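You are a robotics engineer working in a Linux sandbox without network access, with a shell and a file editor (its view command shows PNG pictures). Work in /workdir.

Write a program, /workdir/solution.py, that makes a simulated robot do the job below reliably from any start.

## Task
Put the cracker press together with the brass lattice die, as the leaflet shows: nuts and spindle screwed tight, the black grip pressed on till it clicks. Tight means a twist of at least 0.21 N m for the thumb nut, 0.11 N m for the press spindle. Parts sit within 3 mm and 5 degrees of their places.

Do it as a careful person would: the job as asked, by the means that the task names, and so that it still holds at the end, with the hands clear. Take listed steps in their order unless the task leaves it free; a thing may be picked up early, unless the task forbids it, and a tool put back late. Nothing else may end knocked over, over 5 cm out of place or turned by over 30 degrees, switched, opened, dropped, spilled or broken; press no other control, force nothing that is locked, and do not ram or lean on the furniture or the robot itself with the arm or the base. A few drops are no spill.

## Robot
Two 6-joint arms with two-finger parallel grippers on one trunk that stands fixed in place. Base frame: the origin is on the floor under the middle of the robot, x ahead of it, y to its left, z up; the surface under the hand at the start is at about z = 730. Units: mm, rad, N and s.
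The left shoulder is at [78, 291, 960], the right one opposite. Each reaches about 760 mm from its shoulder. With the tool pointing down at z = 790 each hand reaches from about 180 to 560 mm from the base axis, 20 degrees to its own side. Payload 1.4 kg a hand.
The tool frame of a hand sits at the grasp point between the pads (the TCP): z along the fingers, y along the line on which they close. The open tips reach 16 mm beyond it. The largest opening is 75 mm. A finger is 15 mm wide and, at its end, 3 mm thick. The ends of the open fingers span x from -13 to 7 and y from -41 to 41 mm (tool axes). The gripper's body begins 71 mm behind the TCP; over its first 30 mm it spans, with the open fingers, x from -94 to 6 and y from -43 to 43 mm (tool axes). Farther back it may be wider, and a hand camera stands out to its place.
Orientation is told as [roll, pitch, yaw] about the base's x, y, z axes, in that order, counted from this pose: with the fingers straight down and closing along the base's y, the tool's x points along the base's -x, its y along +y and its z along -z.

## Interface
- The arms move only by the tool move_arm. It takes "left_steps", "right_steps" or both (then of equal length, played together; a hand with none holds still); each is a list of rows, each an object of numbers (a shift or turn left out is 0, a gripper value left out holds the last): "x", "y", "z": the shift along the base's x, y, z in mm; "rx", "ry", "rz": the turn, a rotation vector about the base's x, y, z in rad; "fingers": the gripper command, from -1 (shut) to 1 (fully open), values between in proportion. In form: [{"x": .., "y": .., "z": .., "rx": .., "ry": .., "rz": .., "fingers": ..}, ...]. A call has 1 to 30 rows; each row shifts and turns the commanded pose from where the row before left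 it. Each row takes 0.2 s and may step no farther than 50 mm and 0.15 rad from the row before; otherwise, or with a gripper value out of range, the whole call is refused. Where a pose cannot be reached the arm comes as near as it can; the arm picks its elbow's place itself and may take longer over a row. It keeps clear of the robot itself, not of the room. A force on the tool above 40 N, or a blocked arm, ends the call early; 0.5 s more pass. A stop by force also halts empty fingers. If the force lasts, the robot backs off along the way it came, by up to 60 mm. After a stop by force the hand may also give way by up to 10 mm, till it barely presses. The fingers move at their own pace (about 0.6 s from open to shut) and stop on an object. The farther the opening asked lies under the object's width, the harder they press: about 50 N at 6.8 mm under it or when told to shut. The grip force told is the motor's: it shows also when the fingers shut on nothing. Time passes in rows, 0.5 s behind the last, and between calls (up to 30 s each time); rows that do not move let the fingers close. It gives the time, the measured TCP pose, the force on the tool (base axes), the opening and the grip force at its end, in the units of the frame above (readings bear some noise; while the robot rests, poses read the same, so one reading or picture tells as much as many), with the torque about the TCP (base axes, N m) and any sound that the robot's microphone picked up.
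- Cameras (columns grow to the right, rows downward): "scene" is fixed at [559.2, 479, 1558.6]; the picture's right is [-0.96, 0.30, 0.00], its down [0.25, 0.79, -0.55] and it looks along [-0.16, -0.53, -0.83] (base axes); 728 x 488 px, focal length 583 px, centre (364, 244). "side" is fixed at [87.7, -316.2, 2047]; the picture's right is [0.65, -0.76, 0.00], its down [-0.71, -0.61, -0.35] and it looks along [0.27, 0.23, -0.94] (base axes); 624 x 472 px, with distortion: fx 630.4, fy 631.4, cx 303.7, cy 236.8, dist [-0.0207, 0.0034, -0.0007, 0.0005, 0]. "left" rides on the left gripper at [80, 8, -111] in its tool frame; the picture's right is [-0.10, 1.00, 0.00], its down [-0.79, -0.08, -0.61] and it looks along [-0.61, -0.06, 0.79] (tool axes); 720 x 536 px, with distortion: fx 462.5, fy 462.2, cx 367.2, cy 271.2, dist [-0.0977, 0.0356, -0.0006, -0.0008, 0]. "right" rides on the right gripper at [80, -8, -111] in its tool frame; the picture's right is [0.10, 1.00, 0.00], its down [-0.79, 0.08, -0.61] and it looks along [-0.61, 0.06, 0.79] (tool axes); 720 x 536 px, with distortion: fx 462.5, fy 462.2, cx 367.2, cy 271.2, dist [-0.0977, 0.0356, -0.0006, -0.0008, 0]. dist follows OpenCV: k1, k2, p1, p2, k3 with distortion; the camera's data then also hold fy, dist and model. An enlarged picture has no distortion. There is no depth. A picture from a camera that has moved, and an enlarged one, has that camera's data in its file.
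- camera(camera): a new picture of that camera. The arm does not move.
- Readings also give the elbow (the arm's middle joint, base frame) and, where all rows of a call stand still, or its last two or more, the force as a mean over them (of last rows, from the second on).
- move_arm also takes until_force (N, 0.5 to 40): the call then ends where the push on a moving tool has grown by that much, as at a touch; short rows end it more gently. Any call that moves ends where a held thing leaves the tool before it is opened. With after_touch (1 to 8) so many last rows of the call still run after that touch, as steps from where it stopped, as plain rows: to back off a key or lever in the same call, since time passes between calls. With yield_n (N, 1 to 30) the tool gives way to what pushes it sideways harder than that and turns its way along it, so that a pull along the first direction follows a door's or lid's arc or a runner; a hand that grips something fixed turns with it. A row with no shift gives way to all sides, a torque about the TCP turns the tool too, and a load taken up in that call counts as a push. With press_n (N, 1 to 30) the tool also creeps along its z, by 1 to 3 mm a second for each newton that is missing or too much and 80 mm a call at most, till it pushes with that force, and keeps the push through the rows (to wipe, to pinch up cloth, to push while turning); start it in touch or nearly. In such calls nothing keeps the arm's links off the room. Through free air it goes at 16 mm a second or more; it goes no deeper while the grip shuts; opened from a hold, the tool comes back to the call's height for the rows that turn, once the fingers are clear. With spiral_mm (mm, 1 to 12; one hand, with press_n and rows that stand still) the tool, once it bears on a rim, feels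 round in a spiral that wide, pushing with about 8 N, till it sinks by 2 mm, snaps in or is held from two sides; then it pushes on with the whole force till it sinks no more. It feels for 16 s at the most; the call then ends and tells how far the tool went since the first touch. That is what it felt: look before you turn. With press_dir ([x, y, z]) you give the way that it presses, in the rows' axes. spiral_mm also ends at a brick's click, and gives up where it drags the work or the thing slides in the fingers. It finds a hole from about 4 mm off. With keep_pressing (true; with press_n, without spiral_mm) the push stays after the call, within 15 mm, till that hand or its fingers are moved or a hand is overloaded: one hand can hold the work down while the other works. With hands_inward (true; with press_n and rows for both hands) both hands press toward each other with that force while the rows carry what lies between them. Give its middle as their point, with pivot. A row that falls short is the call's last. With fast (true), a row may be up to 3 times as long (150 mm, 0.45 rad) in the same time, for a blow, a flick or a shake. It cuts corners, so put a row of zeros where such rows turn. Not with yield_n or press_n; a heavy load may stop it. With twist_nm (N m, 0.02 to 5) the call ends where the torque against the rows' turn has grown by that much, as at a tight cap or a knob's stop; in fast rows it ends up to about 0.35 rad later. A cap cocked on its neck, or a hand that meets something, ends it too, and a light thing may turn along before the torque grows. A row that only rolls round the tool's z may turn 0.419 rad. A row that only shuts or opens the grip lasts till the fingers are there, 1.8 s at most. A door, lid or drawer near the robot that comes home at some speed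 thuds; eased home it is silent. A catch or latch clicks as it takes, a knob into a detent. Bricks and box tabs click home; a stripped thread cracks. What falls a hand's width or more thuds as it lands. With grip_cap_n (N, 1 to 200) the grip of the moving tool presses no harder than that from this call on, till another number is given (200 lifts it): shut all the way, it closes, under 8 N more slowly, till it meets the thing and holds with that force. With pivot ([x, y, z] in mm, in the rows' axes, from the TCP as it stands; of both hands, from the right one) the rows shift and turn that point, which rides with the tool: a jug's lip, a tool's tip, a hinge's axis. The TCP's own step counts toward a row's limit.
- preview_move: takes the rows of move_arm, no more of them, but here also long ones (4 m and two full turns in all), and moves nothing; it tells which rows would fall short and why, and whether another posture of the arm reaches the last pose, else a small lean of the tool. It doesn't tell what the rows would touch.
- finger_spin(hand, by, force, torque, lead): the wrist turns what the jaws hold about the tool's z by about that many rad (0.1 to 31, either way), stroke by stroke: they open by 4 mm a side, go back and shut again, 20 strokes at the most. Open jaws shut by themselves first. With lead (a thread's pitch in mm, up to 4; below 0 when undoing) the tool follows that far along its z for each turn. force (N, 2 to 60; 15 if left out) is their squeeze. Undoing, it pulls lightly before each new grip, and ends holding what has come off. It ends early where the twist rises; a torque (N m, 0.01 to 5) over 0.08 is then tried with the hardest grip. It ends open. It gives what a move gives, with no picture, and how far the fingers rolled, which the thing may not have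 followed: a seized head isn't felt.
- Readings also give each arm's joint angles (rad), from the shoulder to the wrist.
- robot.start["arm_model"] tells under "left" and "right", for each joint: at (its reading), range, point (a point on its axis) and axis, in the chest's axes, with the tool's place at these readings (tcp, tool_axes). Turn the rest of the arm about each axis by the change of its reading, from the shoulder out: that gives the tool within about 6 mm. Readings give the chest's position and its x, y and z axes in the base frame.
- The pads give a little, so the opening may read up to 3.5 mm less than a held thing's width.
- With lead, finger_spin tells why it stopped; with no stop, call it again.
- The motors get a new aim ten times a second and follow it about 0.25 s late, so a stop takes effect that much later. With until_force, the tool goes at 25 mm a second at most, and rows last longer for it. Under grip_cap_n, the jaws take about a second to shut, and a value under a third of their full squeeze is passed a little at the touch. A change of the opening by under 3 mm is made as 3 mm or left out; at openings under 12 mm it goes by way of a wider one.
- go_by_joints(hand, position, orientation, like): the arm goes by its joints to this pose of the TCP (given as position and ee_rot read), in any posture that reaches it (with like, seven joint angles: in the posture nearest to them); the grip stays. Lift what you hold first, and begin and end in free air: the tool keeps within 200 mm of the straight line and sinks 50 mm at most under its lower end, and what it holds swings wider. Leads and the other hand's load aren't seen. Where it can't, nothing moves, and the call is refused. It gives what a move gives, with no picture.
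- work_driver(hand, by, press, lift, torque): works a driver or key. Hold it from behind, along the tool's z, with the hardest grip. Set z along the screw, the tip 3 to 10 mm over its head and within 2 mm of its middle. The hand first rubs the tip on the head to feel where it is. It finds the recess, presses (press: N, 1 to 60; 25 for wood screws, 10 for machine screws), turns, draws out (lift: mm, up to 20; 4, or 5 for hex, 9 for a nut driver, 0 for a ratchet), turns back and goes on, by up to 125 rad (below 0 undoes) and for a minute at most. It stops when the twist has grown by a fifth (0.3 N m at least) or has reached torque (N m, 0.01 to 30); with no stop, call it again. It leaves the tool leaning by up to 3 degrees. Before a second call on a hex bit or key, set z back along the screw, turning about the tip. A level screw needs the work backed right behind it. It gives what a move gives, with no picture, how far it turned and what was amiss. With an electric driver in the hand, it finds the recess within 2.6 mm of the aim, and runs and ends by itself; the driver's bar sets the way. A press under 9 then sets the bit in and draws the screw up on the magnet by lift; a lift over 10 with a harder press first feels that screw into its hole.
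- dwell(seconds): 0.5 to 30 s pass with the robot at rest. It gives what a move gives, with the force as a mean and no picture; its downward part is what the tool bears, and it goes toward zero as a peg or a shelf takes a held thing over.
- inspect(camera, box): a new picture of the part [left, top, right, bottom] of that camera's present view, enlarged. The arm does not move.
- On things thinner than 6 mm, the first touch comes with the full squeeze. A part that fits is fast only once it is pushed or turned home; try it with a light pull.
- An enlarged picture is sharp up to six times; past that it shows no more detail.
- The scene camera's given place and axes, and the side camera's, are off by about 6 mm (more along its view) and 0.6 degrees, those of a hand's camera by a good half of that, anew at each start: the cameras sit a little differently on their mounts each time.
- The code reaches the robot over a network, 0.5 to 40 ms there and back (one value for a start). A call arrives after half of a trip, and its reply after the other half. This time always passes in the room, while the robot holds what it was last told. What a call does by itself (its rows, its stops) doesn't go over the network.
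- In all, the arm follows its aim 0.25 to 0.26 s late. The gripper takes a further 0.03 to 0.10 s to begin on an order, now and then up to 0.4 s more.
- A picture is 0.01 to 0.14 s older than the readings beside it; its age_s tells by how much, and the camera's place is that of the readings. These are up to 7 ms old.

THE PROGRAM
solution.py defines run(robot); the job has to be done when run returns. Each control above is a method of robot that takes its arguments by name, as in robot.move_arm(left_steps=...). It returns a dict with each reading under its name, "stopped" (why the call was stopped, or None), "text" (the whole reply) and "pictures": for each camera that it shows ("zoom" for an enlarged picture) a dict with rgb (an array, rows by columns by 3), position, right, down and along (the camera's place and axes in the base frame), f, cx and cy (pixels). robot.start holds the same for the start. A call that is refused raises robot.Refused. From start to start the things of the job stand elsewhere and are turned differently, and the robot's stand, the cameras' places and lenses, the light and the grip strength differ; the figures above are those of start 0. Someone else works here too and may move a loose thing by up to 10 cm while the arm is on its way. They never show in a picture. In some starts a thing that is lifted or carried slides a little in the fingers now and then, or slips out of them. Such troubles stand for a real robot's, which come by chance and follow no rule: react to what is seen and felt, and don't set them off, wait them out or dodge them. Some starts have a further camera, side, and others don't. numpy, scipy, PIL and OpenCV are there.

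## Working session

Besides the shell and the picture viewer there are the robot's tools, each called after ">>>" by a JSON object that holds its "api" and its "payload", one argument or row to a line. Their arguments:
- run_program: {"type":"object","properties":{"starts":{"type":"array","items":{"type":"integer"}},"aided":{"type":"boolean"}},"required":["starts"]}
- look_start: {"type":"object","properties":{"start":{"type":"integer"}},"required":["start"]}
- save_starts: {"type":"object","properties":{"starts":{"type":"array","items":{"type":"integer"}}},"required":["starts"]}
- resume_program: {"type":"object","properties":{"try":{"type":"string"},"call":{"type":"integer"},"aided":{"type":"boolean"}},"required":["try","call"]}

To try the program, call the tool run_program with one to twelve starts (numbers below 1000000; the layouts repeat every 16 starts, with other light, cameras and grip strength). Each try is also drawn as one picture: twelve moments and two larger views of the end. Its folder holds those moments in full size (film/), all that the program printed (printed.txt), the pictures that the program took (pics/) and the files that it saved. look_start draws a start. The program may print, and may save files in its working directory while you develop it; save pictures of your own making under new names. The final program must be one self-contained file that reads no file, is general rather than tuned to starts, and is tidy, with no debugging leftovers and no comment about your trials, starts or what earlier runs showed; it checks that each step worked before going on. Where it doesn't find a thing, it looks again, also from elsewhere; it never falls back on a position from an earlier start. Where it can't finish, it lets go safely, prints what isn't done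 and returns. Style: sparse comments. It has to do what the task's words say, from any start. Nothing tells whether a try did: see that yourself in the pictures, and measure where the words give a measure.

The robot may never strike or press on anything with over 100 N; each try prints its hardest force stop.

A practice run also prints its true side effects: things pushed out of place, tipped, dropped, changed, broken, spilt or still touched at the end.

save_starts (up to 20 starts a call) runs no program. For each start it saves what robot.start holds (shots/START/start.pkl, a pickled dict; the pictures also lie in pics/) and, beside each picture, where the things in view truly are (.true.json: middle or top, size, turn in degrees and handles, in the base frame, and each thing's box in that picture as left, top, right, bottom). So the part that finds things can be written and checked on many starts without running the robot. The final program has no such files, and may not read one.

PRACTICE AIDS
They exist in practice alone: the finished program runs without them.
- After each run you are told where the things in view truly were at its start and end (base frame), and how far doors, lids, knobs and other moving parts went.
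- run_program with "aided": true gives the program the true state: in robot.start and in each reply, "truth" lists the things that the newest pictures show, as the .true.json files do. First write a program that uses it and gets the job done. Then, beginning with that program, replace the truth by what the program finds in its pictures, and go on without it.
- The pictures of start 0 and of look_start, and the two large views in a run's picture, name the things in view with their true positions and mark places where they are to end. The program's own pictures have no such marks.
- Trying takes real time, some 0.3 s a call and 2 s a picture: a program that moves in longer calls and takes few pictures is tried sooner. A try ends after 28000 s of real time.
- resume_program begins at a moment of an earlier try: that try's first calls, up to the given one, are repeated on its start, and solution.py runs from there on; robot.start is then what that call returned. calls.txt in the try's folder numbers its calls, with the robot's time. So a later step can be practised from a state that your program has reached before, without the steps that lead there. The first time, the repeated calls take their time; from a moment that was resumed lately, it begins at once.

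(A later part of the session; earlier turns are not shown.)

>>> {"api": "run_program", "payload": {
  "starts": [48,49,51,53,54,57,58,59,60,61,62,63]
}}

```text
start 48: the program ran to its end; ended at 427 s after 262 calls; force stops 0; side effects: none; picture: runs/043_start48/film.png
truly, at the start (base frame, mm): lattice die middle [470.0, 151.0, 759.0], turned -80.0 degrees; sealing ring middle [377.0, 47.0, 746.0], turned -108.0 degrees; press barrel middle [562.0, 120.0, 782.0], turned 165.0 degrees; piston middle [482.0, 56.0, 767.0], turned -55.0 degrees; barrel collar middle [560.0, 209.0, 749.0], turned 80.0 degrees; press yoke middle [355.0, -85.0, 748.0], turned -90.0 degrees; thumb nut middle [582.0, -108.0, 749.0], turned 52.0 degrees; thumb nut middle [326.0, -324.0, 749.0], turned 76.0 degrees; press spindle middle [598.0, -206.0, 756.0], turned -47.0 degrees; hand grip middle [404.0, -342.0, 757.0], turned -16.0 degrees; star die middle [350.0, 165.0, 759.0], turned -90.0 degrees; press stand middle [485.0, -75.0, 847.0], turned -90.0 degrees; plywood work board middle [570.0, -75.0, 747.0], turned -90.0 degrees
truly, at the end (base frame, mm): lattice die middle [424.0, 169.0, 759.0], turned -71.0 degrees; sealing ring middle [377.0, 47.0, 746.0], turned -108.0 degrees; press barrel middle [562.0, 120.0, 782.0], turned 165.0 degrees; piston middle [482.0, 56.0, 767.0], turned -55.0 degrees; barrel collar middle [560.0, 209.0, 749.0], turned 80.0 degrees; press yoke middle [355.0, -85.0, 748.0], turned -90.0 degrees; thumb nut middle [582.0, -108.0, 749.0], turned 51.0 degrees; thumb nut middle [326.0, -324.0, 749.0], turned 76.0 degrees; press spindle middle [596.0, -208.0, 756.0], turned -136.0 degrees; hand grip middle [404.0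, -342.0, 757.0], turned -16.0 degrees; star die middle [350.0, 165.0, 759.0], turned -90.0 degrees; orange t-shirt middle [560.0, -528.0, 752.0], its own corners (two of the hem, then the upper outer ends) [[583.0, -579.0, 733.0], [554.0, -524.0, 732.0], [622.0, -496.0, 731.0], [445.0, -572.0, 731.0]], the middle of its top edge [525.0, -483.0, 732.0], 22% lying open
Stopped, as the fingers missed the lattice die. Not done: set in the lattice die; set in the sealing ring; set in the barrel; set in the piston; set in the collar; lay the spindle ready; put the yoke on; start a thumb nut; run a thumb nut down; snug a thumb nut; tighten a thumb nut; start the spindle; screw the spindle tight; put the grip on; press the grip home
t 427.2

start 49: the program ran to its end; ended at 1919 s after 1123 calls; force stops 0; side effects: none; picture: runs/043_start49/film.png
truly, at the start (base frame, mm): lattice die middle [441.0, 287.0, 759.0], turned -16.0 degrees; sealing ring middle [312.0, 172.0, 746.0], turned -26.0 degrees; press barrel middle [565.0, 175.0, 782.0], turned -90.0 degrees; piston middle [465.0, 175.0, 767.0], turned -90.0 degrees; barrel collar middle [585.0, 260.0, 749.0], turned -157.0 degrees; press yoke middle [368.0, 43.0, 748.0], turned 82.0 degrees; thumb nut middle [336.0, -88.0, 749.0], turned -148.0 degrees; thumb nut middle [325.0, -292.0, 740.0], turned 25.0 degrees; press spindle middle [404.0, -225.0, 756.0], turned 158.0 degrees; hand grip middle [523.0, -277.0, 757.0], turned 40.0 degrees; star die middle [350.0, 265.0, 759.0], turned -90.0 degrees; press stand middle [485.0, 25.0, 847.0], turned -90.0 degrees; plywood work board middle [570.0, 25.0, 747.0], turned -90.0 degrees
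truly, at the end (base frame, mm): lattice die middle [484.0, 25.0, 823.0], turned -23.0 degrees; sealing ring middle [484.0, 26.0, 826.0], turned -5.0 degrees; press barrel middle [483.0, 26.0, 870.0], turned -136.0 degrees; piston middle [483.0, 25.0, 865.0], turned -105.0 degrees; barrel collar middle [482.0, 26.0, 911.0], turned 164.0 degrees; press yoke middle [485.0, 24.0, 925.0], turned 90.0 degrees; thumb nut middle [485.0, 85.0, 938.0], turned -79.0 degrees; thumb nut middle [484.0, -35.0, 938.0], turned 12.0 degrees; press spindle middle [485.0, 24.0, 938.0], turned -162.0 degrees; hand grip middle [485.0, 24.0, 968.0], turned 74.0 degrees; star die middle [350.0, 265.0, 759.0], turned -90.0 degrees; orange t-shirt middle [560.0, -428.0, 752.0], its own corners (two of the hem, then the upper outer ends) [[583.0, -479.0, 733.0], [554.0, -424.0, 732.0], [622.0, -396.0, 731.0], [445.0, -472.0, 731.0]], the middle of its top edge [525.0, -383.0, 732.0], 22% lying open; folded teal t-shirt middle [443.0, -727.0, 761.0], turned -89.0 degrees; folded teal t-shirt middle [454.0, -734.0, 740.0], turned -91.0 degrees
t 1919.1

start 51: the program ran to its end; ended at 2255 s after 1326 calls; force stops 0; side effects: none; picture: runs/043_start51/film.png
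truly, at the start (base frame, mm): lattice die middle [474.0, 311.0, 759.0], turned -90.0 degrees; sealing ring middle [311.0, 147.0, 746.0], turned -28.0 degrees; press barrel middle [590.0, 93.0, 782.0], turned 94.0 degrees; piston middle [390.0, 150.0, 767.0], turned 84.0 degrees; barrel collar middle [540.0, 174.0, 749.0], turned 2.0 degrees; press yoke middle [330.0, 8.0, 748.0], turned 80.0 degrees; thumb nut middle [335.0, -163.0, 749.0], turned -136.0 degrees; thumb nut middle [598.0, -14.0, 749.0], turned -80.0 degrees; press spindle middle [410.0, -134.0, 756.0], turned -112.0 degrees; hand grip middle [526.0, -136.0, 757.0], turned 102.0 degrees; star die middle [350.0, 265.0, 759.0], turned -90.0 degrees; press stand middle [485.0, 25.0, 847.0], turned -90.0 degrees; orange t-shirt middle [560.0, -428.0, 752.0], its own corners (two of the hem, then the upper outer ends) [[583.0, -479.0, 733.0], [554.0, -424.0, 732.0], [622.0, -396.0, 731.0], [445.0, -472.0, 731.0]], the middle of its top edge [525.0, -383.0, 732.0], 22% lying open; folded teal t-shirt middle [443.0, -727.0, 761.0], turned -89.0 degrees; folded teal t-shirt middle [454.0, -734.0, 740.0], turned -91.0 degrees; plywood work board middle [570.0, 25.0, 747.0], turned -90.0 degrees
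truly, at the end (base frame, mm): lattice die middle [484.0, 26.0, 823.0], turned -99.0 degrees; sealing ring middle [484.0, 26.0, 826.0], turned 0.0 degrees; press barrel middle [484.0, 26.0, 870.0], turned 123.0 degrees; piston middle [484.0, 25.0, 865.0], turned 70.0 degrees; barrel collar middle [483.0, 28.0, 911.0], turned -22.0 degrees; press yoke middle [485.0, 24.0, 925.0], turned 89.0 degrees; thumb nut middle [485.0, 85.0, 938.0], turned -55.0 degrees; thumb nut middle [485.0, -35.0, 938.0], turned 167.0 degrees; press spindle middle [485.0, 24.0, 938.0], turned -139.0 degrees; hand grip middle [485.0, 24.0, 968.0], turned 119.0 degrees; star die middle [350.0, 265.0, 759.0], turned -90.0 degrees; orange t-shirt middle [560.0, -428.0, 752.0], its own corners (two of the hem, then the upper outer ends) [[583.0, -479.0, 733.0], [554.0, -424.0, 732.0], [622.0, -396.0, 731.0], [445.0, -472.0, 731.0]], the middle of its top edge [525.0, -383.0, 732.0], 22% lying open; folded teal t-shirt middle [443.0, -727.0, 761.0], turned -89.0 degrees; folded teal t-shirt middle [454.0, -734.0, 740.0], turned -91.0 degrees
t 2255.3

start 53: the program ran to its end; ended at 2427 s after 1406 calls; force stops 0; side effects: none; picture: runs/043_start53/film.png
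truly, at the start (base frame, mm): lattice die middle [310.0, 83.0, 759.0], turned 35.0 degrees; sealing ring middle [477.0, -170.0, 746.0], turned 101.0 degrees; press barrel middle [585.0, 71.0, 782.0], turned 3.0 degrees; piston middle [465.0, 125.0, 767.0], turned -90.0 degrees; barrel collar middle [567.0, 152.0, 749.0], turned 51.0 degrees; press yoke middle [342.0, -56.0, 748.0], turned 79.0 degrees; thumb nut middle [482.0, -238.0, 749.0], turned 178.0 degrees; thumb nut middle [606.0, -273.0, 749.0], turned -70.0 degrees; press spindle middle [409.0, -143.0, 756.0], turned -5.0 degrees; hand grip middle [459.0, -316.0, 757.0], turned -49.0 degrees; star die middle [350.0, 215.0, 759.0], turned -90.0 degrees; press stand middle [485.0, -25.0, 847.0], turned -90.0 degrees; orange t-shirt middle [560.0, -478.0, 752.0], its own corners (two of the hem, then the upper outer ends) [[583.0, -529.0, 733.0], [554.0, -474.0, 732.0], [622.0, -446.0, 731.0], [445.0, -522.0, 731.0]], the middle of its top edge [525.0, -433.0, 732.0], 22% lying open; plywood work board middle [570.0, -25.0, 747.0], turned -90.0 degrees; folded teal t-shirt middle [443.0, -777.0, 761.0], turned -89.0 degrees; folded teal t-shirt middle [454.0, -784.0, 740.0], turned -91.0 degrees
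truly, at the end (base frame, mm): lattice die middle [484.0, -25.0, 823.0], turned -23.0 degrees; sealing ring middle [484.0, -24.0, 826.0], turned 93.0 degrees; press barrel middle [484.0, -24.0, 870.0], turned -49.0 degrees; piston middle [483.0, -23.0, 865.0], turned -105.0 degrees; barrel collar middle [483.0, -23.0, 911.0], turned 28.0 degrees; press yoke middle [484.0, -25.0, 925.0], turned 89.0 degrees; thumb nut middle [484.0, -84.0, 938.0], turned 123.0 degrees; thumb nut middle [484.0, 36.0, 938.0], turned -26.0 degrees; press spindle middle [484.0, -25.0, 938.0], turned 169.0 degrees; hand grip middle [484.0, -25.0, 968.0], turned -13.0 degrees; star die middle [350.0, 215.0, 759.0], turned -90.0 degrees; orange t-shirt middle [560.0, -478.0, 752.0], its own corners (two of the hem, then the upper outer ends) [[583.0, -529.0, 733.0], [554.0, -474.0, 732.0], [622.0, -446.0, 731.0], [445.0, -522.0, 731.0]], the middle of its top edge [525.0, -433.0, 732.0], 22% lying open
t 2427.3

start 54: the program ran to its end; ended at 2171 s after 1283 calls; force stops 0; side effects: none; picture: runs/043_start54/film.png
truly, at the start (base frame, mm): lattice die middle [479.0, 271.0, 759.0], turned 84.0 degrees; sealing ring middle [351.0, -10.0, 746.0], turned 19.0 degrees; press barrel middle [503.0, 168.0, 782.0], turned 125.0 degrees; piston middle [371.0, 166.0, 767.0], turned -35.0 degrees; barrel collar middle [616.0, 321.0, 749.0], turned -112.0 degrees; press yoke middle [517.0, -210.0, 748.0], turned -8.0 degrees; thumb nut middle [507.0, -275.0, 749.0], turned 103.0 degrees; thumb nut middle [297.0, -225.0, 749.0], turned -103.0 degrees; press spindle middle [409.0, -213.0, 756.0], turned -171.0 degrees; hand grip middle [589.0, -37.0, 757.0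], turned -88.0 degrees; star die middle [350.0, 265.0, 759.0], turned -90.0 degrees; press stand middle [485.0, 25.0, 847.0], turned -90.0 degrees; plywood work board middle [570.0, 25.0, 747.0], turned -90.0 degrees
truly, at the end (base frame, mm): lattice die middle [484.0, 26.0, 823.0], turned 84.0 degrees; sealing ring middle [484.0, 26.0, 826.0], turned 73.0 degrees; press barrel middle [484.0, 26.0, 870.0], turned 81.0 degrees; piston middle [484.0, 25.0, 865.0], turned -30.0 degrees; barrel collar middle [483.0, 28.0, 911.0], turned -145.0 degrees; press yoke middle [485.0, 24.0, 925.0], turned 89.0 degrees; thumb nut middle [484.0, -35.0, 938.0], turned 30.0 degrees; thumb nut middle [485.0, 85.0, 938.0], turned 12.0 degrees; press spindle middle [485.0, 24.0, 938.0], turned -170.0 degrees; hand grip middle [485.0, 24.0, 968.0], turned -133.0 degrees; star die middle [350.0, 265.0, 759.0], turned -90.0 degrees; orange t-shirt middle [560.0, -428.0, 752.0], its own corners (two of the hem, then the upper outer ends) [[583.0, -479.0, 733.0], [554.0, -424.0, 732.0], [622.0, -396.0, 731.0], [445.0, -472.0, 731.0]], the middle of its top edge [525.0, -383.0, 732.0], 22% lying open; folded teal t-shirt middle [443.0, -727.0, 761.0], turned -89.0 degrees; folded teal t-shirt middle [454.0, -734.0, 740.0], turned -91.0 degrees
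t 2170.8

start 57: the program ran to its end; ended at 2455 s after 1396 calls; force stops 0; side effects: none; picture: runs/043_start57/film.png
truly, at the start (base frame, mm): lattice die middle [490.0, 169.0, 759.0], turned 95.0 degrees; sealing ring middle [332.0, 45.0, 746.0], turned 114.0 degrees; press barrel middle [589.0, 72.0, 782.0], turned -10.0 degrees; piston middle [464.0, 97.0, 767.0], turned 162.0 degrees; barrel collar middle [587.0, 193.0, 749.0], turned 123.0 degrees; press yoke middle [349.0, -100.0, 748.0], turned -40.0 degrees; thumb nut middle [605.0, -298.0, 749.0], turned -90.0 degrees; thumb nut middle [339.0, -349.0, 749.0], turned -10.0 degrees; press spindle middle [478.0, -361.0, 756.0], turned 171.0 degrees; hand grip middle [440.0, -297.0, 757.0], turned 29.0 degrees; press stand middle [485.0, -75.0, 847.0], turned -90.0 degrees; plywood work board middle [570.0, -75.0, 747.0], turned -90.0 degrees; star die middle [350.0, 165.0, 759.0], turned -90.0 degrees
truly, at the end (base frame, mm): lattice die middle [480.0, -76.0, 823.0], turned 53.0 degrees; sealing ring middle [480.0, -76.0, 826.0], turned 58.0 degrees; press barrel middle [479.0, -76.0, 870.0], turned 1.0 degrees; piston middle [479.0, -77.0, 865.0], turned 152.0 degrees; barrel collar middle [478.0, -75.0, 911.0], turned 87.0 degrees; press yoke middle [481.0, -77.0, 925.0], turned 85.0 degrees; thumb nut middle [485.0, -17.0, 938.0], turned -19.0 degrees; thumb nut middle [476.0, -137.0, 937.0], turned -156.0 degrees; press spindle middle [481.0, -77.0, 938.0], turned -177.0 degrees; hand grip middle [481.0, -77.0, 968.0], turned 60.0 degrees; star die middle [350.0, 165.0, 759.0], turned -90.0 degrees; orange t-shirt middle [560.0, -528.0, 752.0], its own corners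 (two of the hem, then the upper outer ends) [[583.0, -579.0, 733.0], [554.0, -524.0, 732.0], [622.0, -496.0, 731.0], [445.0, -572.0, 731.0]], the middle of its top edge [525.0, -483.0, 732.0], 22% lying open; press stand middle [481.0, -77.0, 847.0], turned -95.0 degrees
t 2455.2

start 58: the program ran to its end; ended at 2287 s after 1353 calls; force stops 0; side effects: none; picture: runs/043_start58/film.png
truly, at the start (base frame, mm): lattice die middle [432.0, 212.0, 759.0], turned -46.0 degrees; sealing ring middle [365.0, 70.0, 746.0], turned -90.0 degrees; press barrel middle [565.0, 75.0, 782.0], turned -90.0 degrees; piston middle [473.0, 109.0, 767.0], turned -11.0 degrees; barrel collar middle [632.0, 217.0, 749.0], turned -33.0 degrees; press yoke middle [355.0, -85.0, 748.0], turned -90.0 degrees; thumb nut middle [313.0, -298.0, 749.0], turned -58.0 degrees; thumb nut middle [589.0, -148.0, 749.0], turned 3.0 degrees; press spindle middle [307.0, -147.0, 756.0], turned 86.0 degrees; hand grip middle [464.0, -257.0, 757.0], turned -5.0 degrees; press stand middle [485.0, -75.0, 847.0], turned -90.0 degrees; plywood work board middle [570.0, -75.0, 747.0], turned -90.0 degrees; star die middle [350.0, 165.0, 759.0], turned -90.0 degrees
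truly, at the end (base frame, mm): lattice die middle [483.0, -75.0, 823.0], turned -95.0 degrees; sealing ring middle [483.0, -75.0, 826.0], turned -134.0 degrees; press barrel middle [483.0, -76.0, 870.0], turned -106.0 degrees; piston middle [483.0, -75.0, 865.0], turned -23.0 degrees; barrel collar middle [482.0, -75.0, 911.0], turned -79.0 degrees; press yoke middle [484.0, -76.0, 925.0], turned -91.0 degrees; thumb nut middle [483.0, -136.0, 938.0], turned -140.0 degrees; thumb nut middle [484.0, -16.0, 938.0], turned 36.0 degrees; press spindle middle [484.0, -76.0, 938.0], turned -142.0 degrees; hand grip middle [484.0, -76.0, 968.0], turned 17.0 degrees; star die middle [350.0, 165.0, 759.0], turned -90.0 degrees; orange t-shirt middle [560.0, -528.0, 752.0], its own corners (two of the hem, then the upper outer ends) [[583.0, -579.0, 733.0], [554.0, -524.0, 732.0], [622.0, -496.0, 731.0], [445.0, -572.0, 731.0]], the middle of its top edge [525.0, -483.0, 732.0], 22% lying open
t 2286.8

start 59: the program ran to its end; ended at 2029 s after 1193 calls; force stops 0; side effects: none; picture: runs/043_start59/film.png
truly, at the start (base frame, mm): lattice die middle [445.0, 265.0, 759.0], turned -90.0 degrees; sealing ring middle [365.0, 170.0, 746.0], turned -90.0 degrees; press barrel middle [565.0, 175.0, 782.0], turned -90.0 degrees; piston middle [473.0, 162.0, 767.0], turned 115.0 degrees; barrel collar middle [587.0, 65.0, 749.0], turned 77.0 degrees; press yoke middle [319.0, 48.0, 748.0], turned 71.0 degrees; thumb nut middle [352.0, -63.0, 749.0], turned 33.0 degrees; thumb nut middle [503.0, -210.0, 749.0], turned -11.0 degrees; press spindle middle [506.0, -278.0, 756.0], turned -145.0 degrees; hand grip middle [421.0, -104.0, 757.0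], turned 86.0 degrees; star die middle [350.0, 265.0, 759.0], turned -90.0 degrees; orange t-shirt middle [560.0, -428.0, 752.0], its own corners (two of the hem, then the upper outer ends) [[583.0, -479.0, 733.0], [554.0, -424.0, 732.0], [622.0, -396.0, 731.0], [445.0, -472.0, 731.0]], the middle of its top edge [525.0, -383.0, 732.0], 22% lying open; folded teal t-shirt middle [443.0, -727.0, 761.0], turned -89.0 degrees; folded teal t-shirt middle [454.0, -734.0, 740.0], turned -91.0 degrees
truly, at the end (base frame, mm): lattice die middle [484.0, 26.0, 823.0], turned -90.0 degrees; sealing ring middle [484.0, 26.0, 826.0], turned -68.0 degrees; press barrel middle [484.0, 26.0, 870.0], turned -135.0 degrees; piston middle [483.0, 26.0, 865.0], turned 107.0 degrees; barrel collar middle [482.0, 26.0, 911.0], turned 76.0 degrees; press yoke middle [484.0, 25.0, 925.0], turned 89.0 degrees; thumb nut middle [485.0, 85.0, 938.0], turned 87.0 degrees; thumb nut middle [484.0, -35.0, 938.0], turned -82.0 degrees; press spindle middle [484.0, 25.0, 938.0], turned -154.0 degrees; hand grip middle [484.0, 25.0, 968.0], turned 99.0 degrees; star die middle [350.0, 265.0, 759.0], turned -90.0 degrees; orange t-shirt middle [560.0, -428.0, 752.0], its own corners (two of the hem, then the upper outer ends) [[583.0, -479.0, 733.0], [554.0, -424.0, 732.0], [622.0, -396.0, 731.0], [445.0, -472.0, 731.0]], the middle of its top edge [525.0, -383.0, 732.0], 22% lying open; folded teal t-shirt middle [443.0, -727.0, 761.0], turned -89.0 degrees; folded teal t-shirt middle [454.0, -734.0, 740.0], turned -91.0 degrees
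t 2029.3

start 60: the program ran to its end; ended at 2153 s after 1243 calls; force stops 0; side effects: none; picture: runs/043_start60/film.png
truly, at the start (base frame, mm): lattice die middle [522.0, 152.0, 759.0], turned 136.0 degrees; sealing ring middle [382.0, 36.0, 746.0], turned 99.0 degrees; press barrel middle [501.0, 45.0, 782.0], turned 106.0 degrees; piston middle [641.0, -156.0, 767.0], turned 103.0 degrees; barrel collar middle [659.0, 163.0, 749.0], turned -146.0 degrees; press yoke middle [405.0, -135.0, 748.0], turned -90.0 degrees; thumb nut middle [367.0, -403.0, 749.0], turned 101.0 degrees; thumb nut middle [525.0, -446.0, 737.0], turned -176.0 degrees; press spindle middle [385.0, -258.0, 756.0], turned 82.0 degrees; hand grip middle [524.0, -264.0, 757.0], turned 119.0 degrees; press stand middle [535.0, -125.0, 847.0], turned -90.0 degrees; plywood work board middle [620.0, -125.0, 747.0], turned -90.0 degrees; star die middle [400.0, 115.0, 759.0], turned -90.0 degrees
truly, at the end (base frame, mm): lattice die middle [534.0, -124.0, 823.0], turned 153.0 degrees; sealing ring middle [533.0, -124.0, 826.0], turned 51.0 degrees; press barrel middle [533.0, -124.0, 870.0], turned 70.0 degrees; piston middle [533.0, -124.0, 865.0], turned 81.0 degrees; barrel collar middle [534.0, -123.0, 911.0], turned -155.0 degrees; press yoke middle [535.0, -125.0, 925.0], turned 90.0 degrees; thumb nut middle [534.0, -65.0, 938.0], turned 146.0 degrees; thumb nut middle [534.0, -185.0, 938.0], turned 145.0 degrees; press spindle middle [535.0, -125.0, 938.0], turned -148.0 degrees; hand grip middle [535.0, -126.0, 968.0], turned 128.0 degrees; star die middle [400.0, 115.0, 759.0], turned -90.0 degrees; orange t-shirt middle [610.0, -578.0,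 752.0], its own corners (two of the hem, then the upper outer ends) [[633.0, -629.0, 733.0], [604.0, -574.0, 732.0], [672.0, -546.0, 731.0], [495.0, -622.0, 731.0]], the middle of its top edge [575.0, -533.0, 732.0], 22% lying open; press stand middle [534.0, -125.0, 847.0], turned -90.0 degrees
t 2152.6

start 61: the program ran to its end; ended at 2625 s after 1505 calls; force stops 1, the hardest at 40 N; side effects: none; picture: runs/043_start61/film.png
truly, at the start (base frame, mm): lattice die middle [453.0, 37.0, 759.0], turned -62.0 degrees; sealing ring middle [365.0, 20.0, 746.0], turned -90.0 degrees; press barrel middle [591.0, 22.0, 782.0], turned 76.0 degrees; piston middle [594.0, -181.0, 767.0], turned -84.0 degrees; barrel collar middle [576.0, 117.0, 749.0], turned -50.0 degrees; press yoke middle [355.0, -135.0, 748.0], turned -90.0 degrees; thumb nut middle [418.0, -247.0, 749.0], turned -58.0 degrees; thumb nut middle [339.0, -303.0, 749.0], turned -91.0 degrees; press spindle middle [529.0, -369.0, 756.0], turned 137.0 degrees; hand grip middle [329.0, -370.0, 757.0], turned 11.0 degrees; press stand middle [485.0, -125.0, 847.0], turned -90.0 degrees; plywood work board middle [570.0, -125.0, 747.0], turned -90.0 degrees; star die middle [350.0, 115.0, 759.0], turned -90.0 degrees; leaflet middle [734.0, -125.0, 875.0], turned -90.0 degrees
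truly, at the end (base frame, mm): lattice die middle [483.0, -125.0, 823.0], turned -105.0 degrees; sealing ring middle [483.0, -125.0, 826.0], turned -134.0 degrees; press barrel middle [483.0, -125.0, 870.0], turned 70.0 degrees; piston middle [483.0, -125.0, 865.0], turned -91.0 degrees; barrel collar middle [483.0, -124.0, 911.0], turned -80.0 degrees; press yoke middle [484.0, -125.0, 925.0], turned -90.0 degrees; thumb nut middle [484.0, -66.0, 938.0], turned -69.0 degrees; thumb nut middle [483.0, -186.0, 938.0], turned -121.0 degrees; press spindle middle [484.0, -126.0, 938.0], turned 33.0 degrees; hand grip middle [484.0, -126.0, 968.0], turned 38.0 degrees; star die middle [350.0, 115.0, 759.0], turned -90.0 degrees; orange t-shirt middle [560.0, -578.0, 752.0], its own corners (two of the hem, then the upper outer ends) [[583.0, -629.0, 733.0], [554.0, -574.0, 732.0], [622.0, -546.0, 731.0], [445.0, -622.0, 731.0]], the middle of its top edge [525.0, -533.0, 732.0], 22% lying open; press stand middle [484.0, -126.0, 847.0], turned -91.0 degrees
t 2624.6

start 62: the program ran to its end; ended at 2135 s after 1262 calls; force stops 0; side effects: none; picture: runs/043_start62/film.png
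truly, at the start (base frame, mm): lattice die middle [439.0, 222.0, 759.0], turned -124.0 degrees; sealing ring middle [359.0, 57.0, 746.0], turned -16.0 degrees; press barrel middle [539.0, 142.0, 782.0], turned 180.0 degrees; piston middle [465.0, 125.0, 767.0], turned -90.0 degrees; barrel collar middle [549.0, 258.0, 749.0], turned 175.0 degrees; press yoke middle [314.0, -73.0, 748.0], turned -77.0 degrees; thumb nut middle [392.0, -346.0, 744.0], turned 173.0 degrees; thumb nut middle [385.0, -112.0, 749.0], turned -17.0 degrees; press spindle middle [552.0, -323.0, 756.0], turned -51.0 degrees; hand grip middle [503.0, -243.0, 757.0], turned 3.0 degrees; star die middle [350.0, 215.0, 759.0], turned -90.0 degrees; orange t-shirt middle [560.0, -478.0, 752.0], its own corners (two of the hem, then the upper outer ends) [[583.0, -529.0, 733.0], [554.0, -474.0, 732.0], [622.0, -446.0, 731.0], [445.0, -522.0, 731.0]], the middle of its top edge [525.0, -433.0, 732.0], 22% lying open
truly, at the end (base frame, mm): lattice die middle [484.0, -24.0, 823.0], turned -124.0 degrees; sealing ring middle [484.0, -25.0, 826.0], turned -69.0 degrees; press barrel middle [485.0, -25.0, 870.0], turned 137.0 degrees; piston middle [484.0, -25.0, 865.0], turned -103.0 degrees; barrel collar middle [484.0, -24.0, 911.0], turned 137.0 degrees; press yoke middle [485.0, -25.0, 925.0], turned -90.0 degrees; thumb nut middle [484.0, -85.0, 938.0], turned -88.0 degrees; thumb nut middle [485.0, 35.0, 938.0], turned -1.0 degrees; press spindle middle [485.0, -25.0, 938.0], turned 174.0 degrees; hand grip middle [485.0, -25.0, 968.0], turned 31.0 degrees; star die middle [350.0, 215.0, 759.0], turned -90.0 degrees; orange t-shirt middle [560.0, -478.0, 752.0], its own corners (two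 of the hem, then the upper outer ends) [[583.0, -529.0, 733.0], [554.0, -474.0, 732.0], [622.0, -446.0, 731.0], [445.0, -522.0, 731.0]], the middle of its top edge [525.0, -433.0, 732.0], 22% lying open
t 2134.7

start 63: the program ran to its end; ended at 2196 s after 1271 calls; force stops 1, the hardest at 40 N; side effects: none; picture: runs/043_start63/film.png
truly, at the start (base frame, mm): lattice die middle [445.0, 215.0, 759.0], turned -90.0 degrees; sealing ring middle [389.0, 122.0, 746.0], turned -90.0 degrees; press barrel middle [590.0, 27.0, 782.0], turned -176.0 degrees; piston middle [469.0, -178.0, 767.0], turned -165.0 degrees; barrel collar middle [555.0, 149.0, 749.0], turned -8.0 degrees; press yoke middle [339.0, -16.0, 748.0], turned 123.0 degrees; thumb nut middle [312.0, -194.0, 749.0], turned -14.0 degrees; thumb nut middle [502.0, -242.0, 749.0], turned -86.0 degrees; press spindle middle [331.0, -140.0, 756.0], turned 17.0 degrees; hand grip middle [584.0, -240.0, 757.0], turned 101.0 degrees; star die middle [350.0, 215.0, 759.0], turned -90.0 degrees; press stand middle [485.0, -25.0, 847.0], turned -90.0 degrees; orange t-shirt middle [560.0, -478.0, 752.0], its own corners (two of the hem, then the upper outer ends) [[583.0, -529.0, 733.0], [554.0, -474.0, 732.0], [622.0, -446.0, 731.0], [445.0, -522.0, 731.0]], the middle of its top edge [525.0, -433.0, 732.0], 22% lying open; plywood work board middle [570.0, -25.0, 747.0], turned -90.0 degrees; folded teal t-shirt middle [443.0, -777.0, 761.0], turned -89.0 degrees; folded teal t-shirt middle [454.0, -784.0, 740.0], turned -91.0 degrees
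truly, at the end (base frame, mm): lattice die middle [483.0, -25.0, 823.0], turned -90.0 degrees; sealing ring middle [483.0, -25.0, 826.0], turned -143.0 degrees; press barrel middle [483.0, -25.0, 870.0], turned -139.0 degrees; piston middle [482.0, -25.0, 865.0], turned -150.0 degrees; barrel collar middle [484.0, -24.0, 911.0], turned -31.0 degrees; press yoke middle [485.0, -25.0, 925.0], turned 90.0 degrees; thumb nut middle [484.0, 35.0, 938.0], turned 25.0 degrees; thumb nut middle [484.0, -85.0, 938.0], turned -133.0 degrees; press spindle middle [485.0, -25.0, 938.0], turned -141.0 degrees; hand grip middle [485.0, -25.0, 968.0], turned 119.0 degrees; star die middle [350.0, 215.0, 759.0], turned -90.0 degrees; orange t-shirt middle [560.0, -478.0, 752.0], its own corners (two of the hem, then the upper outer ends) [[583.0, -529.0, 733.0], [554.0, -474.0, 732.0], [622.0, -446.0, 731.0], [445.0, -522.0, 731.0]], the middle of its top edge [525.0, -433.0, 732.0], 22% lying open
t 2195.9
```

```bash
cd /workdir; grep -v LAG runs/043_start48/log.txt | cut -c1-200 | sed -n 1,60p; for s in 49 51 53 54 57 58 59 60 61 62 63; do echo == $s; grep -h "TROUBLE\|STOP" runs/043_start$s/log.txt | cut -c1-150; done
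```

```text
===== 0 find the parts
CHECKPOINT 00 0 t 0.0
stand 0.82 [481.32 -66.46 742.  ]
fingers 0.62
fingers 0.67
calibrate left [0.87 0.81 0.8  0.82 0.87] [-0.76 -1.07  1.25 -2.86  0.2   1.79] [-14.49   3.57   3.84]
calibrate right [0.86 0.85 0.88 0.87 0.82] [ 0.92 -0.24 -0.05  1.01  2.84 -4.95] [ 1.36 13.62  3.41]
survey [('barrel', 0.8, 76, 196, 40, 0), ('g ring', 0.94, -109, 121, 4, 0), ('piston', 0.81, -4, 131, 25, 0), ('collar', 0.8, 74, 284, 8, 0), ('ce die', 0.8, -16, 225, 17, 0), ('ar die', 0.71, -136, 2
===== 1 set in the lattice die
CHECKPOINT 01 40 t 60.5
examine lattice die 0.71 [-14, 231, 17, 0] gone []
plan lattice die right 0.9 [40. 40.]
  seen lattice die 0.66 [-3.05 -1.2   2.32  0.17  0.01  0.1 ]
  at [ 1.13  0.03 -0.04  0.22 -0.1  -0.28]
  seen lattice die 0.65 [ 1.35 -1.39  0.65  0.19  0.39  0.01]
  at [ 0.65 -0.3  -0.77  0.16 -0.02 -0.24]
  gap lattice die 56.3 50.1
TROUBLE the fingers missed the lattice die 58 93.3
survey [('barrel', 0.8, 77, 196, 40, 0), ('g ring', 0.94, -109, 122, 4, 0), ('piston', 0.81, -4, 131, 25, 0), ('collar', 0.8, 73, 284, 8, 0), ('ce die', 0.8, -17, 226, 20, 0), ('ar die', 0.71, -136, 2
examine lattice die 0.75 [-15, 226, 20, 0] gone []
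plan lattice die right 0.9 [39.98 40.  ]
  seen lattice die 0.11 [ 3.69 -2.33 -0.53 -0.09  0.01 -0.05]
TROUBLE the lattice die is not where it was 90 151.2
survey [('barrel', 0.8, 77, 195, 40, 0), ('g ring', 0.94, -109, 122, 4, 0), ('piston', 0.81, -4, 131, 25, 0), ('collar', 0.8, 73, 284, 8, 0), ('ar die', 0.71, -136, 239, 17, 0), ('grip', 0.81, -79, -2
examine lattice die 0.67 [-62, 253, 17, 0] gone []
plan lattice die right 0.9 [40. 40.]
  seen lattice die 0.65 [-3.71 -4.55  3.16  0.32  0.01  0.2 ]
  at [ 0.48 -0.06 -0.22 -0.07  0.02 -0.4 ]
  seen lattice die 0.69 [ 0.85 -0.94  0.69  0.17  0.42  0.01]
  at [-0.31  0.07 -0.76  0.2   0.15 -0.11]
  gap lattice die 56.3 49.7
TROUBLE the fingers missed the lattice die 133 217.5
survey [('barrel', 0.8, 77, 195, 40, 0), ('g ring', 0.94, -109, 123, 4, 0), ('piston', 0.81, -3, 131, 25, 0), ('collar', 0.8, 73, 284, 8, 0), ('ar die', 0.71, -136, 240, 17, 0), ('grip', 0.81, -79, -2
examine lattice die 0.76 [-62, 251, 21, 0] gone []
plan lattice die right 0.9 [40.14 40.  ]
  seen lattice die 0.66 [ 0.22 -4.17 -0.07 -0.08  0.05  0.03]
  at [-0.65 -0.82 -1.76 -0.13  0.35  0.14]
  seen lattice die 0.69 [-1.12  0.66 -0.11  0.16  0.02 -0.01]
  at [ 0.17  0.4  -0.38  0.16 -0.36  0.06]
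  gap lattice die 56.3 50.2
TROUBLE the fingers missed the lattice die 179 287.4
survey [('barrel', 0.8, 77, 195, 40, 0), ('g ring', 0.94, -109, 122, 4, 0), ('piston', 0.81, -3, 131, 25, 0), ('collar', 0.8, 73, 284, 8, 0), ('ar die', 0.71, -136, 239, 17, 0), ('grip', 0.81, -79, -2
examine lattice die 0.75 [-62, 249, 21, 0] gone []
plan lattice die right 0.9 [35.16 35.  ]
  seen lattice die 0.62 [-0.04 -3.5  -0.5  -0.15  0.08  0.12]
  at [ 0.33  0.25 -0.26  0.16 -0.01 -0.37]
  seen lattice die 0.71 [-0.36 -0.07  0.29  0.09 -0.03 -0.01]
  at [ 0.71  0.38 -0.54  0.07  0.02 -0.37]
  gap lattice die 56.3 49.9
TROUBLE the fingers missed the lattice die 219 352.5
survey [('barrel', 0.8, 76, 195, 40, 0), ('g ring', 0.94, -110, 122, 4, 0), ('piston', 0.81, -4, 131, 25, 0), ('collar', 0.8, 73, 285, 8, 0), ('ar die', 0.71, -136, 239, 17, 0), ('grip', 0.81, -80, -2
examine lattice die 0.75 [-61, 248, 21, 0] gone []
plan lattice die right 0.9 [35.08 35.  ]
  seen lattice die 0.64 [-0.2  -3.09 -0.24 -0.1   0.06  0.08]
  at [-0.53 -0.36 -0.32  0.17 -0.03 -0.12]
  seen lattice die 0.72 [-0.01 -0.54 -0.08  0.09 -0.08 -0.01]
  at [-0.46  0.24 -0.22  0.08  0.05 -0.12]
  gap lattice die 56.3 49.7
TROUBLE the fingers missed the lattice die 258 416.4
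END 262 427.2 40.188061883
== 49
   STOP 618 move_arm stopped in row 11 (right hand): the held thing left the tool; the commanded pose is now the measured one
== 51
   STOP 824 move_arm stopped in row 3 (right hand): the arm was blocked; the commanded pose is now the measured one
TROUBLE stopped in row 3 (right hand): the arm was blocked; the commanded pose is now the measured one 824 1393.3
TROUBLE the fingers missed the spindle 873 1470.1
TROUBLE the fingers missed the spindle 916 1545.0
== 53
TROUBLE the barrel is not where it was 115 179.7
TROUBLE the stand is not where it was 901 1546.4
TROUBLE the hand is pushed off the spindle 1067 1858.7
TROUBLE the hand is pushed off the spindle 1217 2147.3
== 54
TROUBLE the thumb nut is not where it was 75 119.9
TROUBLE the thumb nut is not where it was 102 170.3
TROUBLE the thumb nut is not where it was 129 220.9
TROUBLE the barrel is not where it was 194 314.9
   STOP 896 move_arm stopped in row 11 (right hand): the held thing left the tool; the commanded pose is now the measured one
   STOP 901 move_arm stopped in row 11 (right hand): the held thing left the tool; the commanded pose is now the measured one
   STOP 910 move_arm stopped in row 12 (right hand): the held thing left the tool; the commanded pose is now the measured one
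== 57
   STOP 324 move_arm stopped in row 5 (right hand): the held thing left the tool; the commanded pose is now the measured one
TROUBLE stopped in row 5 (right hand): the held thing left the tool; the commanded pose is now the measured one 324 482.9
   STOP 745 move_arm stopped in row 10 (right hand): the held thing left the tool; the commanded pose is now the measured one
TROUBLE the spindle would not go home 1012 1796.9
== 58
TROUBLE the fingers missed the lattice die 57 96.0
TROUBLE the fingers missed the lattice die 104 167.1
TROUBLE the fingers missed the lattice die 181 291.7
TROUBLE the fingers missed the lattice die 223 358.6
   STOP 827 move_arm stopped in row 9 (right hand): the held thing left the tool; the commanded pose is now the measured one
   STOP 845 move_arm stopped in row 9 (right hand): the held thing left the tool; the commanded pose is now the measured one
== 59
   STOP 726 move_arm stopped in row 12 (left hand): the held thing left the tool; the commanded pose is now the measured one
== 60
TROUBLE the fingers missed the lattice die 55 99.1
TROUBLE the fingers missed the lattice die 97 164.7
   STOP 670 move_arm stopped in row 10 (right hand): the held thing left the tool; the commanded pose is now the measured one
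   STOP 695 move_arm stopped in row 9 (right hand): the held thing left the tool; the commanded pose is now the measured one
   STOP 719 move_arm stopped in row 8 (right hand): the held thing left the tool; the commanded pose is now the measured one
   STOP 845 move_arm stopped in row 8 (right hand): the held thing left the tool; the commanded pose is now the measured one
   STOP 850 move_arm stopped in row 8 (right hand): the held thing left the tool; the commanded pose is now the measured one
== 61
TROUBLE the thumb nut is nowhere to be seen 515 907.2
   STOP 1051 move_arm stopped in row 7 (right hand): the held thing left the tool; the commanded pose is now the measured one
TROUBLE stopped in row 7 (right hand): the held thing left the tool; the commanded pose is now the measured one 1051 1814.1
   STOP 1119 move_arm stopped in row 24 (right hand): the force on the tool passed its limit at 40 N (the readings are from after the stop); the comma
TROUBLE stopped in row 24 (right hand): the force on the tool passed its limit at 40 N (the readings are from after the stop); the commanded pose is n
   STOP 1419 move_arm stopped in row 4 (right hand): the held thing left the tool; the commanded pose is now the measured one
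TROUBLE stopped in row 4 (right hand): the held thing left the tool; the commanded pose is now the measured one 1419 2482.3
== 62
TROUBLE the thumb nut is not where it was 282 387.4
== 63
   STOP 893 move_arm stopped in row 23 (left hand): the force on the tool passed its limit at 40 N (the readings are from after the stop); the command
TROUBLE stopped in row 23 (left hand): the force on the tool passed its limit at 40 N (the readings are from after the stop); the commanded pose is no
   STOP 1242 move_arm stopped in row 6 (right hand): the arm was blocked (hand on something outside); the commanded pose is now the measured one
TROUBLE stopped in row 6 (right hand): the arm was blocked (hand on something outside); the commanded pose is now the measured one 1244 2151.1
```

```bash
cd /workdir && for s in 49 51 53 54 57 58 59 60 61 62 63; do echo == $s; grep -h "seated \(lattice\|barrel\|collar\|sealing\)\|plan collar" runs/043_start$s/log.txt | cut -c1-150; done
```

```text
== 49
  seated lattice die 0.68 [-0.5   0.43 -0.22 -0.07  0.77  0.  ]
  seated sealing ring 0.73 [-0.46  0.81 -0.93 -0.31  0.19  0.  ]
  seated barrel 0.76 [-0.91  0.64 -0.66  0.2   0.02  0.  ]
plan collar left 2.1 [30. 30.]
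  seated collar 0.57 [-1.06  0.02 -0.88  0.4   0.53  0.  ]
== 51
  seated lattice die 0.67 [-0.19  0.42 -0.52 -0.3   0.72  0.  ]
  seated sealing ring 0.67 [-0.88  1.02 -0.6  -0.07  0.23  0.  ]
  seated barrel 0.78 [-0.51  0.93 -0.24 -0.05  0.2  -0.  ]
plan collar left 2.1 [30. 30.]
  seated collar 0.59 [-0.64  0.93 -1.36  0.25  0.2   0.  ]
== 53
  seated lattice die 0.56 [-0.47  0.03 -0.24 -0.07  0.86  0.  ]
  seated sealing ring 0.61 [-0.86  0.08 -0.5  -0.52  0.18 -0.  ]
  seated barrel 0.67 [ 0.84 -0.43 -0.41 -0.07  0.42 -0.  ]
plan collar left 2.2 [30. 30.]
  seated collar 0.61 [-0.69  0.34 -0.52 -0.2  -0.16  0.  ]
== 54
  seated lattice die 0.61 [-0.4   0.29 -0.35 -0.5   0.66  0.  ]
  seated sealing ring 0.63 [-0.46  0.59 -0.86 -0.33 -0.1   0.  ]
  seated barrel 0.74 [-0.92  0.91 -0.43 -0.2  -0.14  0.  ]
plan collar left 2.2 [30. 30.]
  seated collar 0.58 [-1.24  0.37 -1.23  0.38  0.41  0.  ]
== 57
  seated lattice die 0.59 [-0.11  0.53 -0.21 -0.18  0.52  0.  ]
  seated sealing ring 0.69 [-0.72  1.15 -0.82  0.45 -0.05  0.  ]
  seated barrel 0.7 [-0.21  0.89 -0.31  0.19  0.9   0.  ]
plan collar left 2.3 [35. 35.]
  seated collar 0.67 [ 0.38  0.83 -1.18  0.35  0.29  0.  ]
== 58
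  seated lattice die 0.69 [ 0.48 -0.   -0.16 -0.16  0.84  0.  ]
  seated sealing ring 0.48 [ 0.07  0.13  1.11 -0.21  0.44 -0.  ]
  seated barrel 0.71 [-0.34 -0.03 -0.28 -0.08  0.38 -0.  ]
plan collar left 2.4 [40. 40.]
  seated collar 0.71 [-0.15 -0.76 -0.43  0.36  0.28 -0.  ]
== 59
  seated lattice die 0.66 [-0.31  0.22 -0.36 -0.09  0.72  0.  ]
  seated sealing ring 0.73 [-0.55  1.06 -0.96 -0.03  0.5   0.  ]
  seated barrel 0.79 [-0.88 -0.08 -1.04 -0.28 -0.05 -0.  ]
plan collar left 4.7 [25. 25.]
  seated collar 0.71 [-1.18 -0.12 -0.96  0.51  0.95  0.  ]
== 60
  seated lattice die 0.52 [ 0.08 -0.07 -0.11  0.1   0.69 -0.  ]
  seated sealing ring 0.65 [-0.85  0.11 -0.46  0.11 -0.12  0.  ]
  seated barrel 0.7 [-0.1  -0.15 -0.42 -0.06  0.28 -0.  ]
plan collar left 3.6 [50. 50.]
  seated collar 0.68 [ 0.99  0.88  0.13  0.21  0.47 -0.  ]
== 61
  seated lattice die 0.6 [-0.43 -0.33 -0.37 -0.46  0.61  0.  ]
  seated sealing ring 0.58 [-0.46  0.83 -1.34 -0.47  0.33 -0.  ]
  seated barrel 0.69 [-1.07  0.74 -0.53 -0.21  1.21 -0.  ]
plan collar left 2.4 [40. 40.]
  seated collar 0.77 [-0.1  -0.09 -0.44  0.24  0.37  0.  ]
== 62
  seated lattice die 0.6 [-0.67  0.25 -0.3  -0.41  0.6   0.  ]
  seated sealing ring 0.67 [-0.93  0.28 -0.65 -0.43  0.33 -0.  ]
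  seated barrel 0.75 [-1.15  0.29 -0.55 -0.3  -0.01  0.  ]
plan collar left 2.2 [30. 30.]
  seated collar 0.55 [-1.34  0.48 -1.   -0.39 -0.5   0.  ]
== 63
  seated lattice die 0.68 [ 0.32  0.2  -0.24 -0.21  0.86  0.  ]
  seated sealing ring 0.71 [ 0.08 -0.29 -0.45 -0.2   0.39 -0.  ]
  seated barrel 0.76 [-0.22 -0.06 -0.47  0.11  0.24 -0.  ]
plan collar left 2.2 [30. 30.]
  seated collar 0.62 [ 0.58  0.15 -1.03 -0.2   0.32 -0.  ]
```

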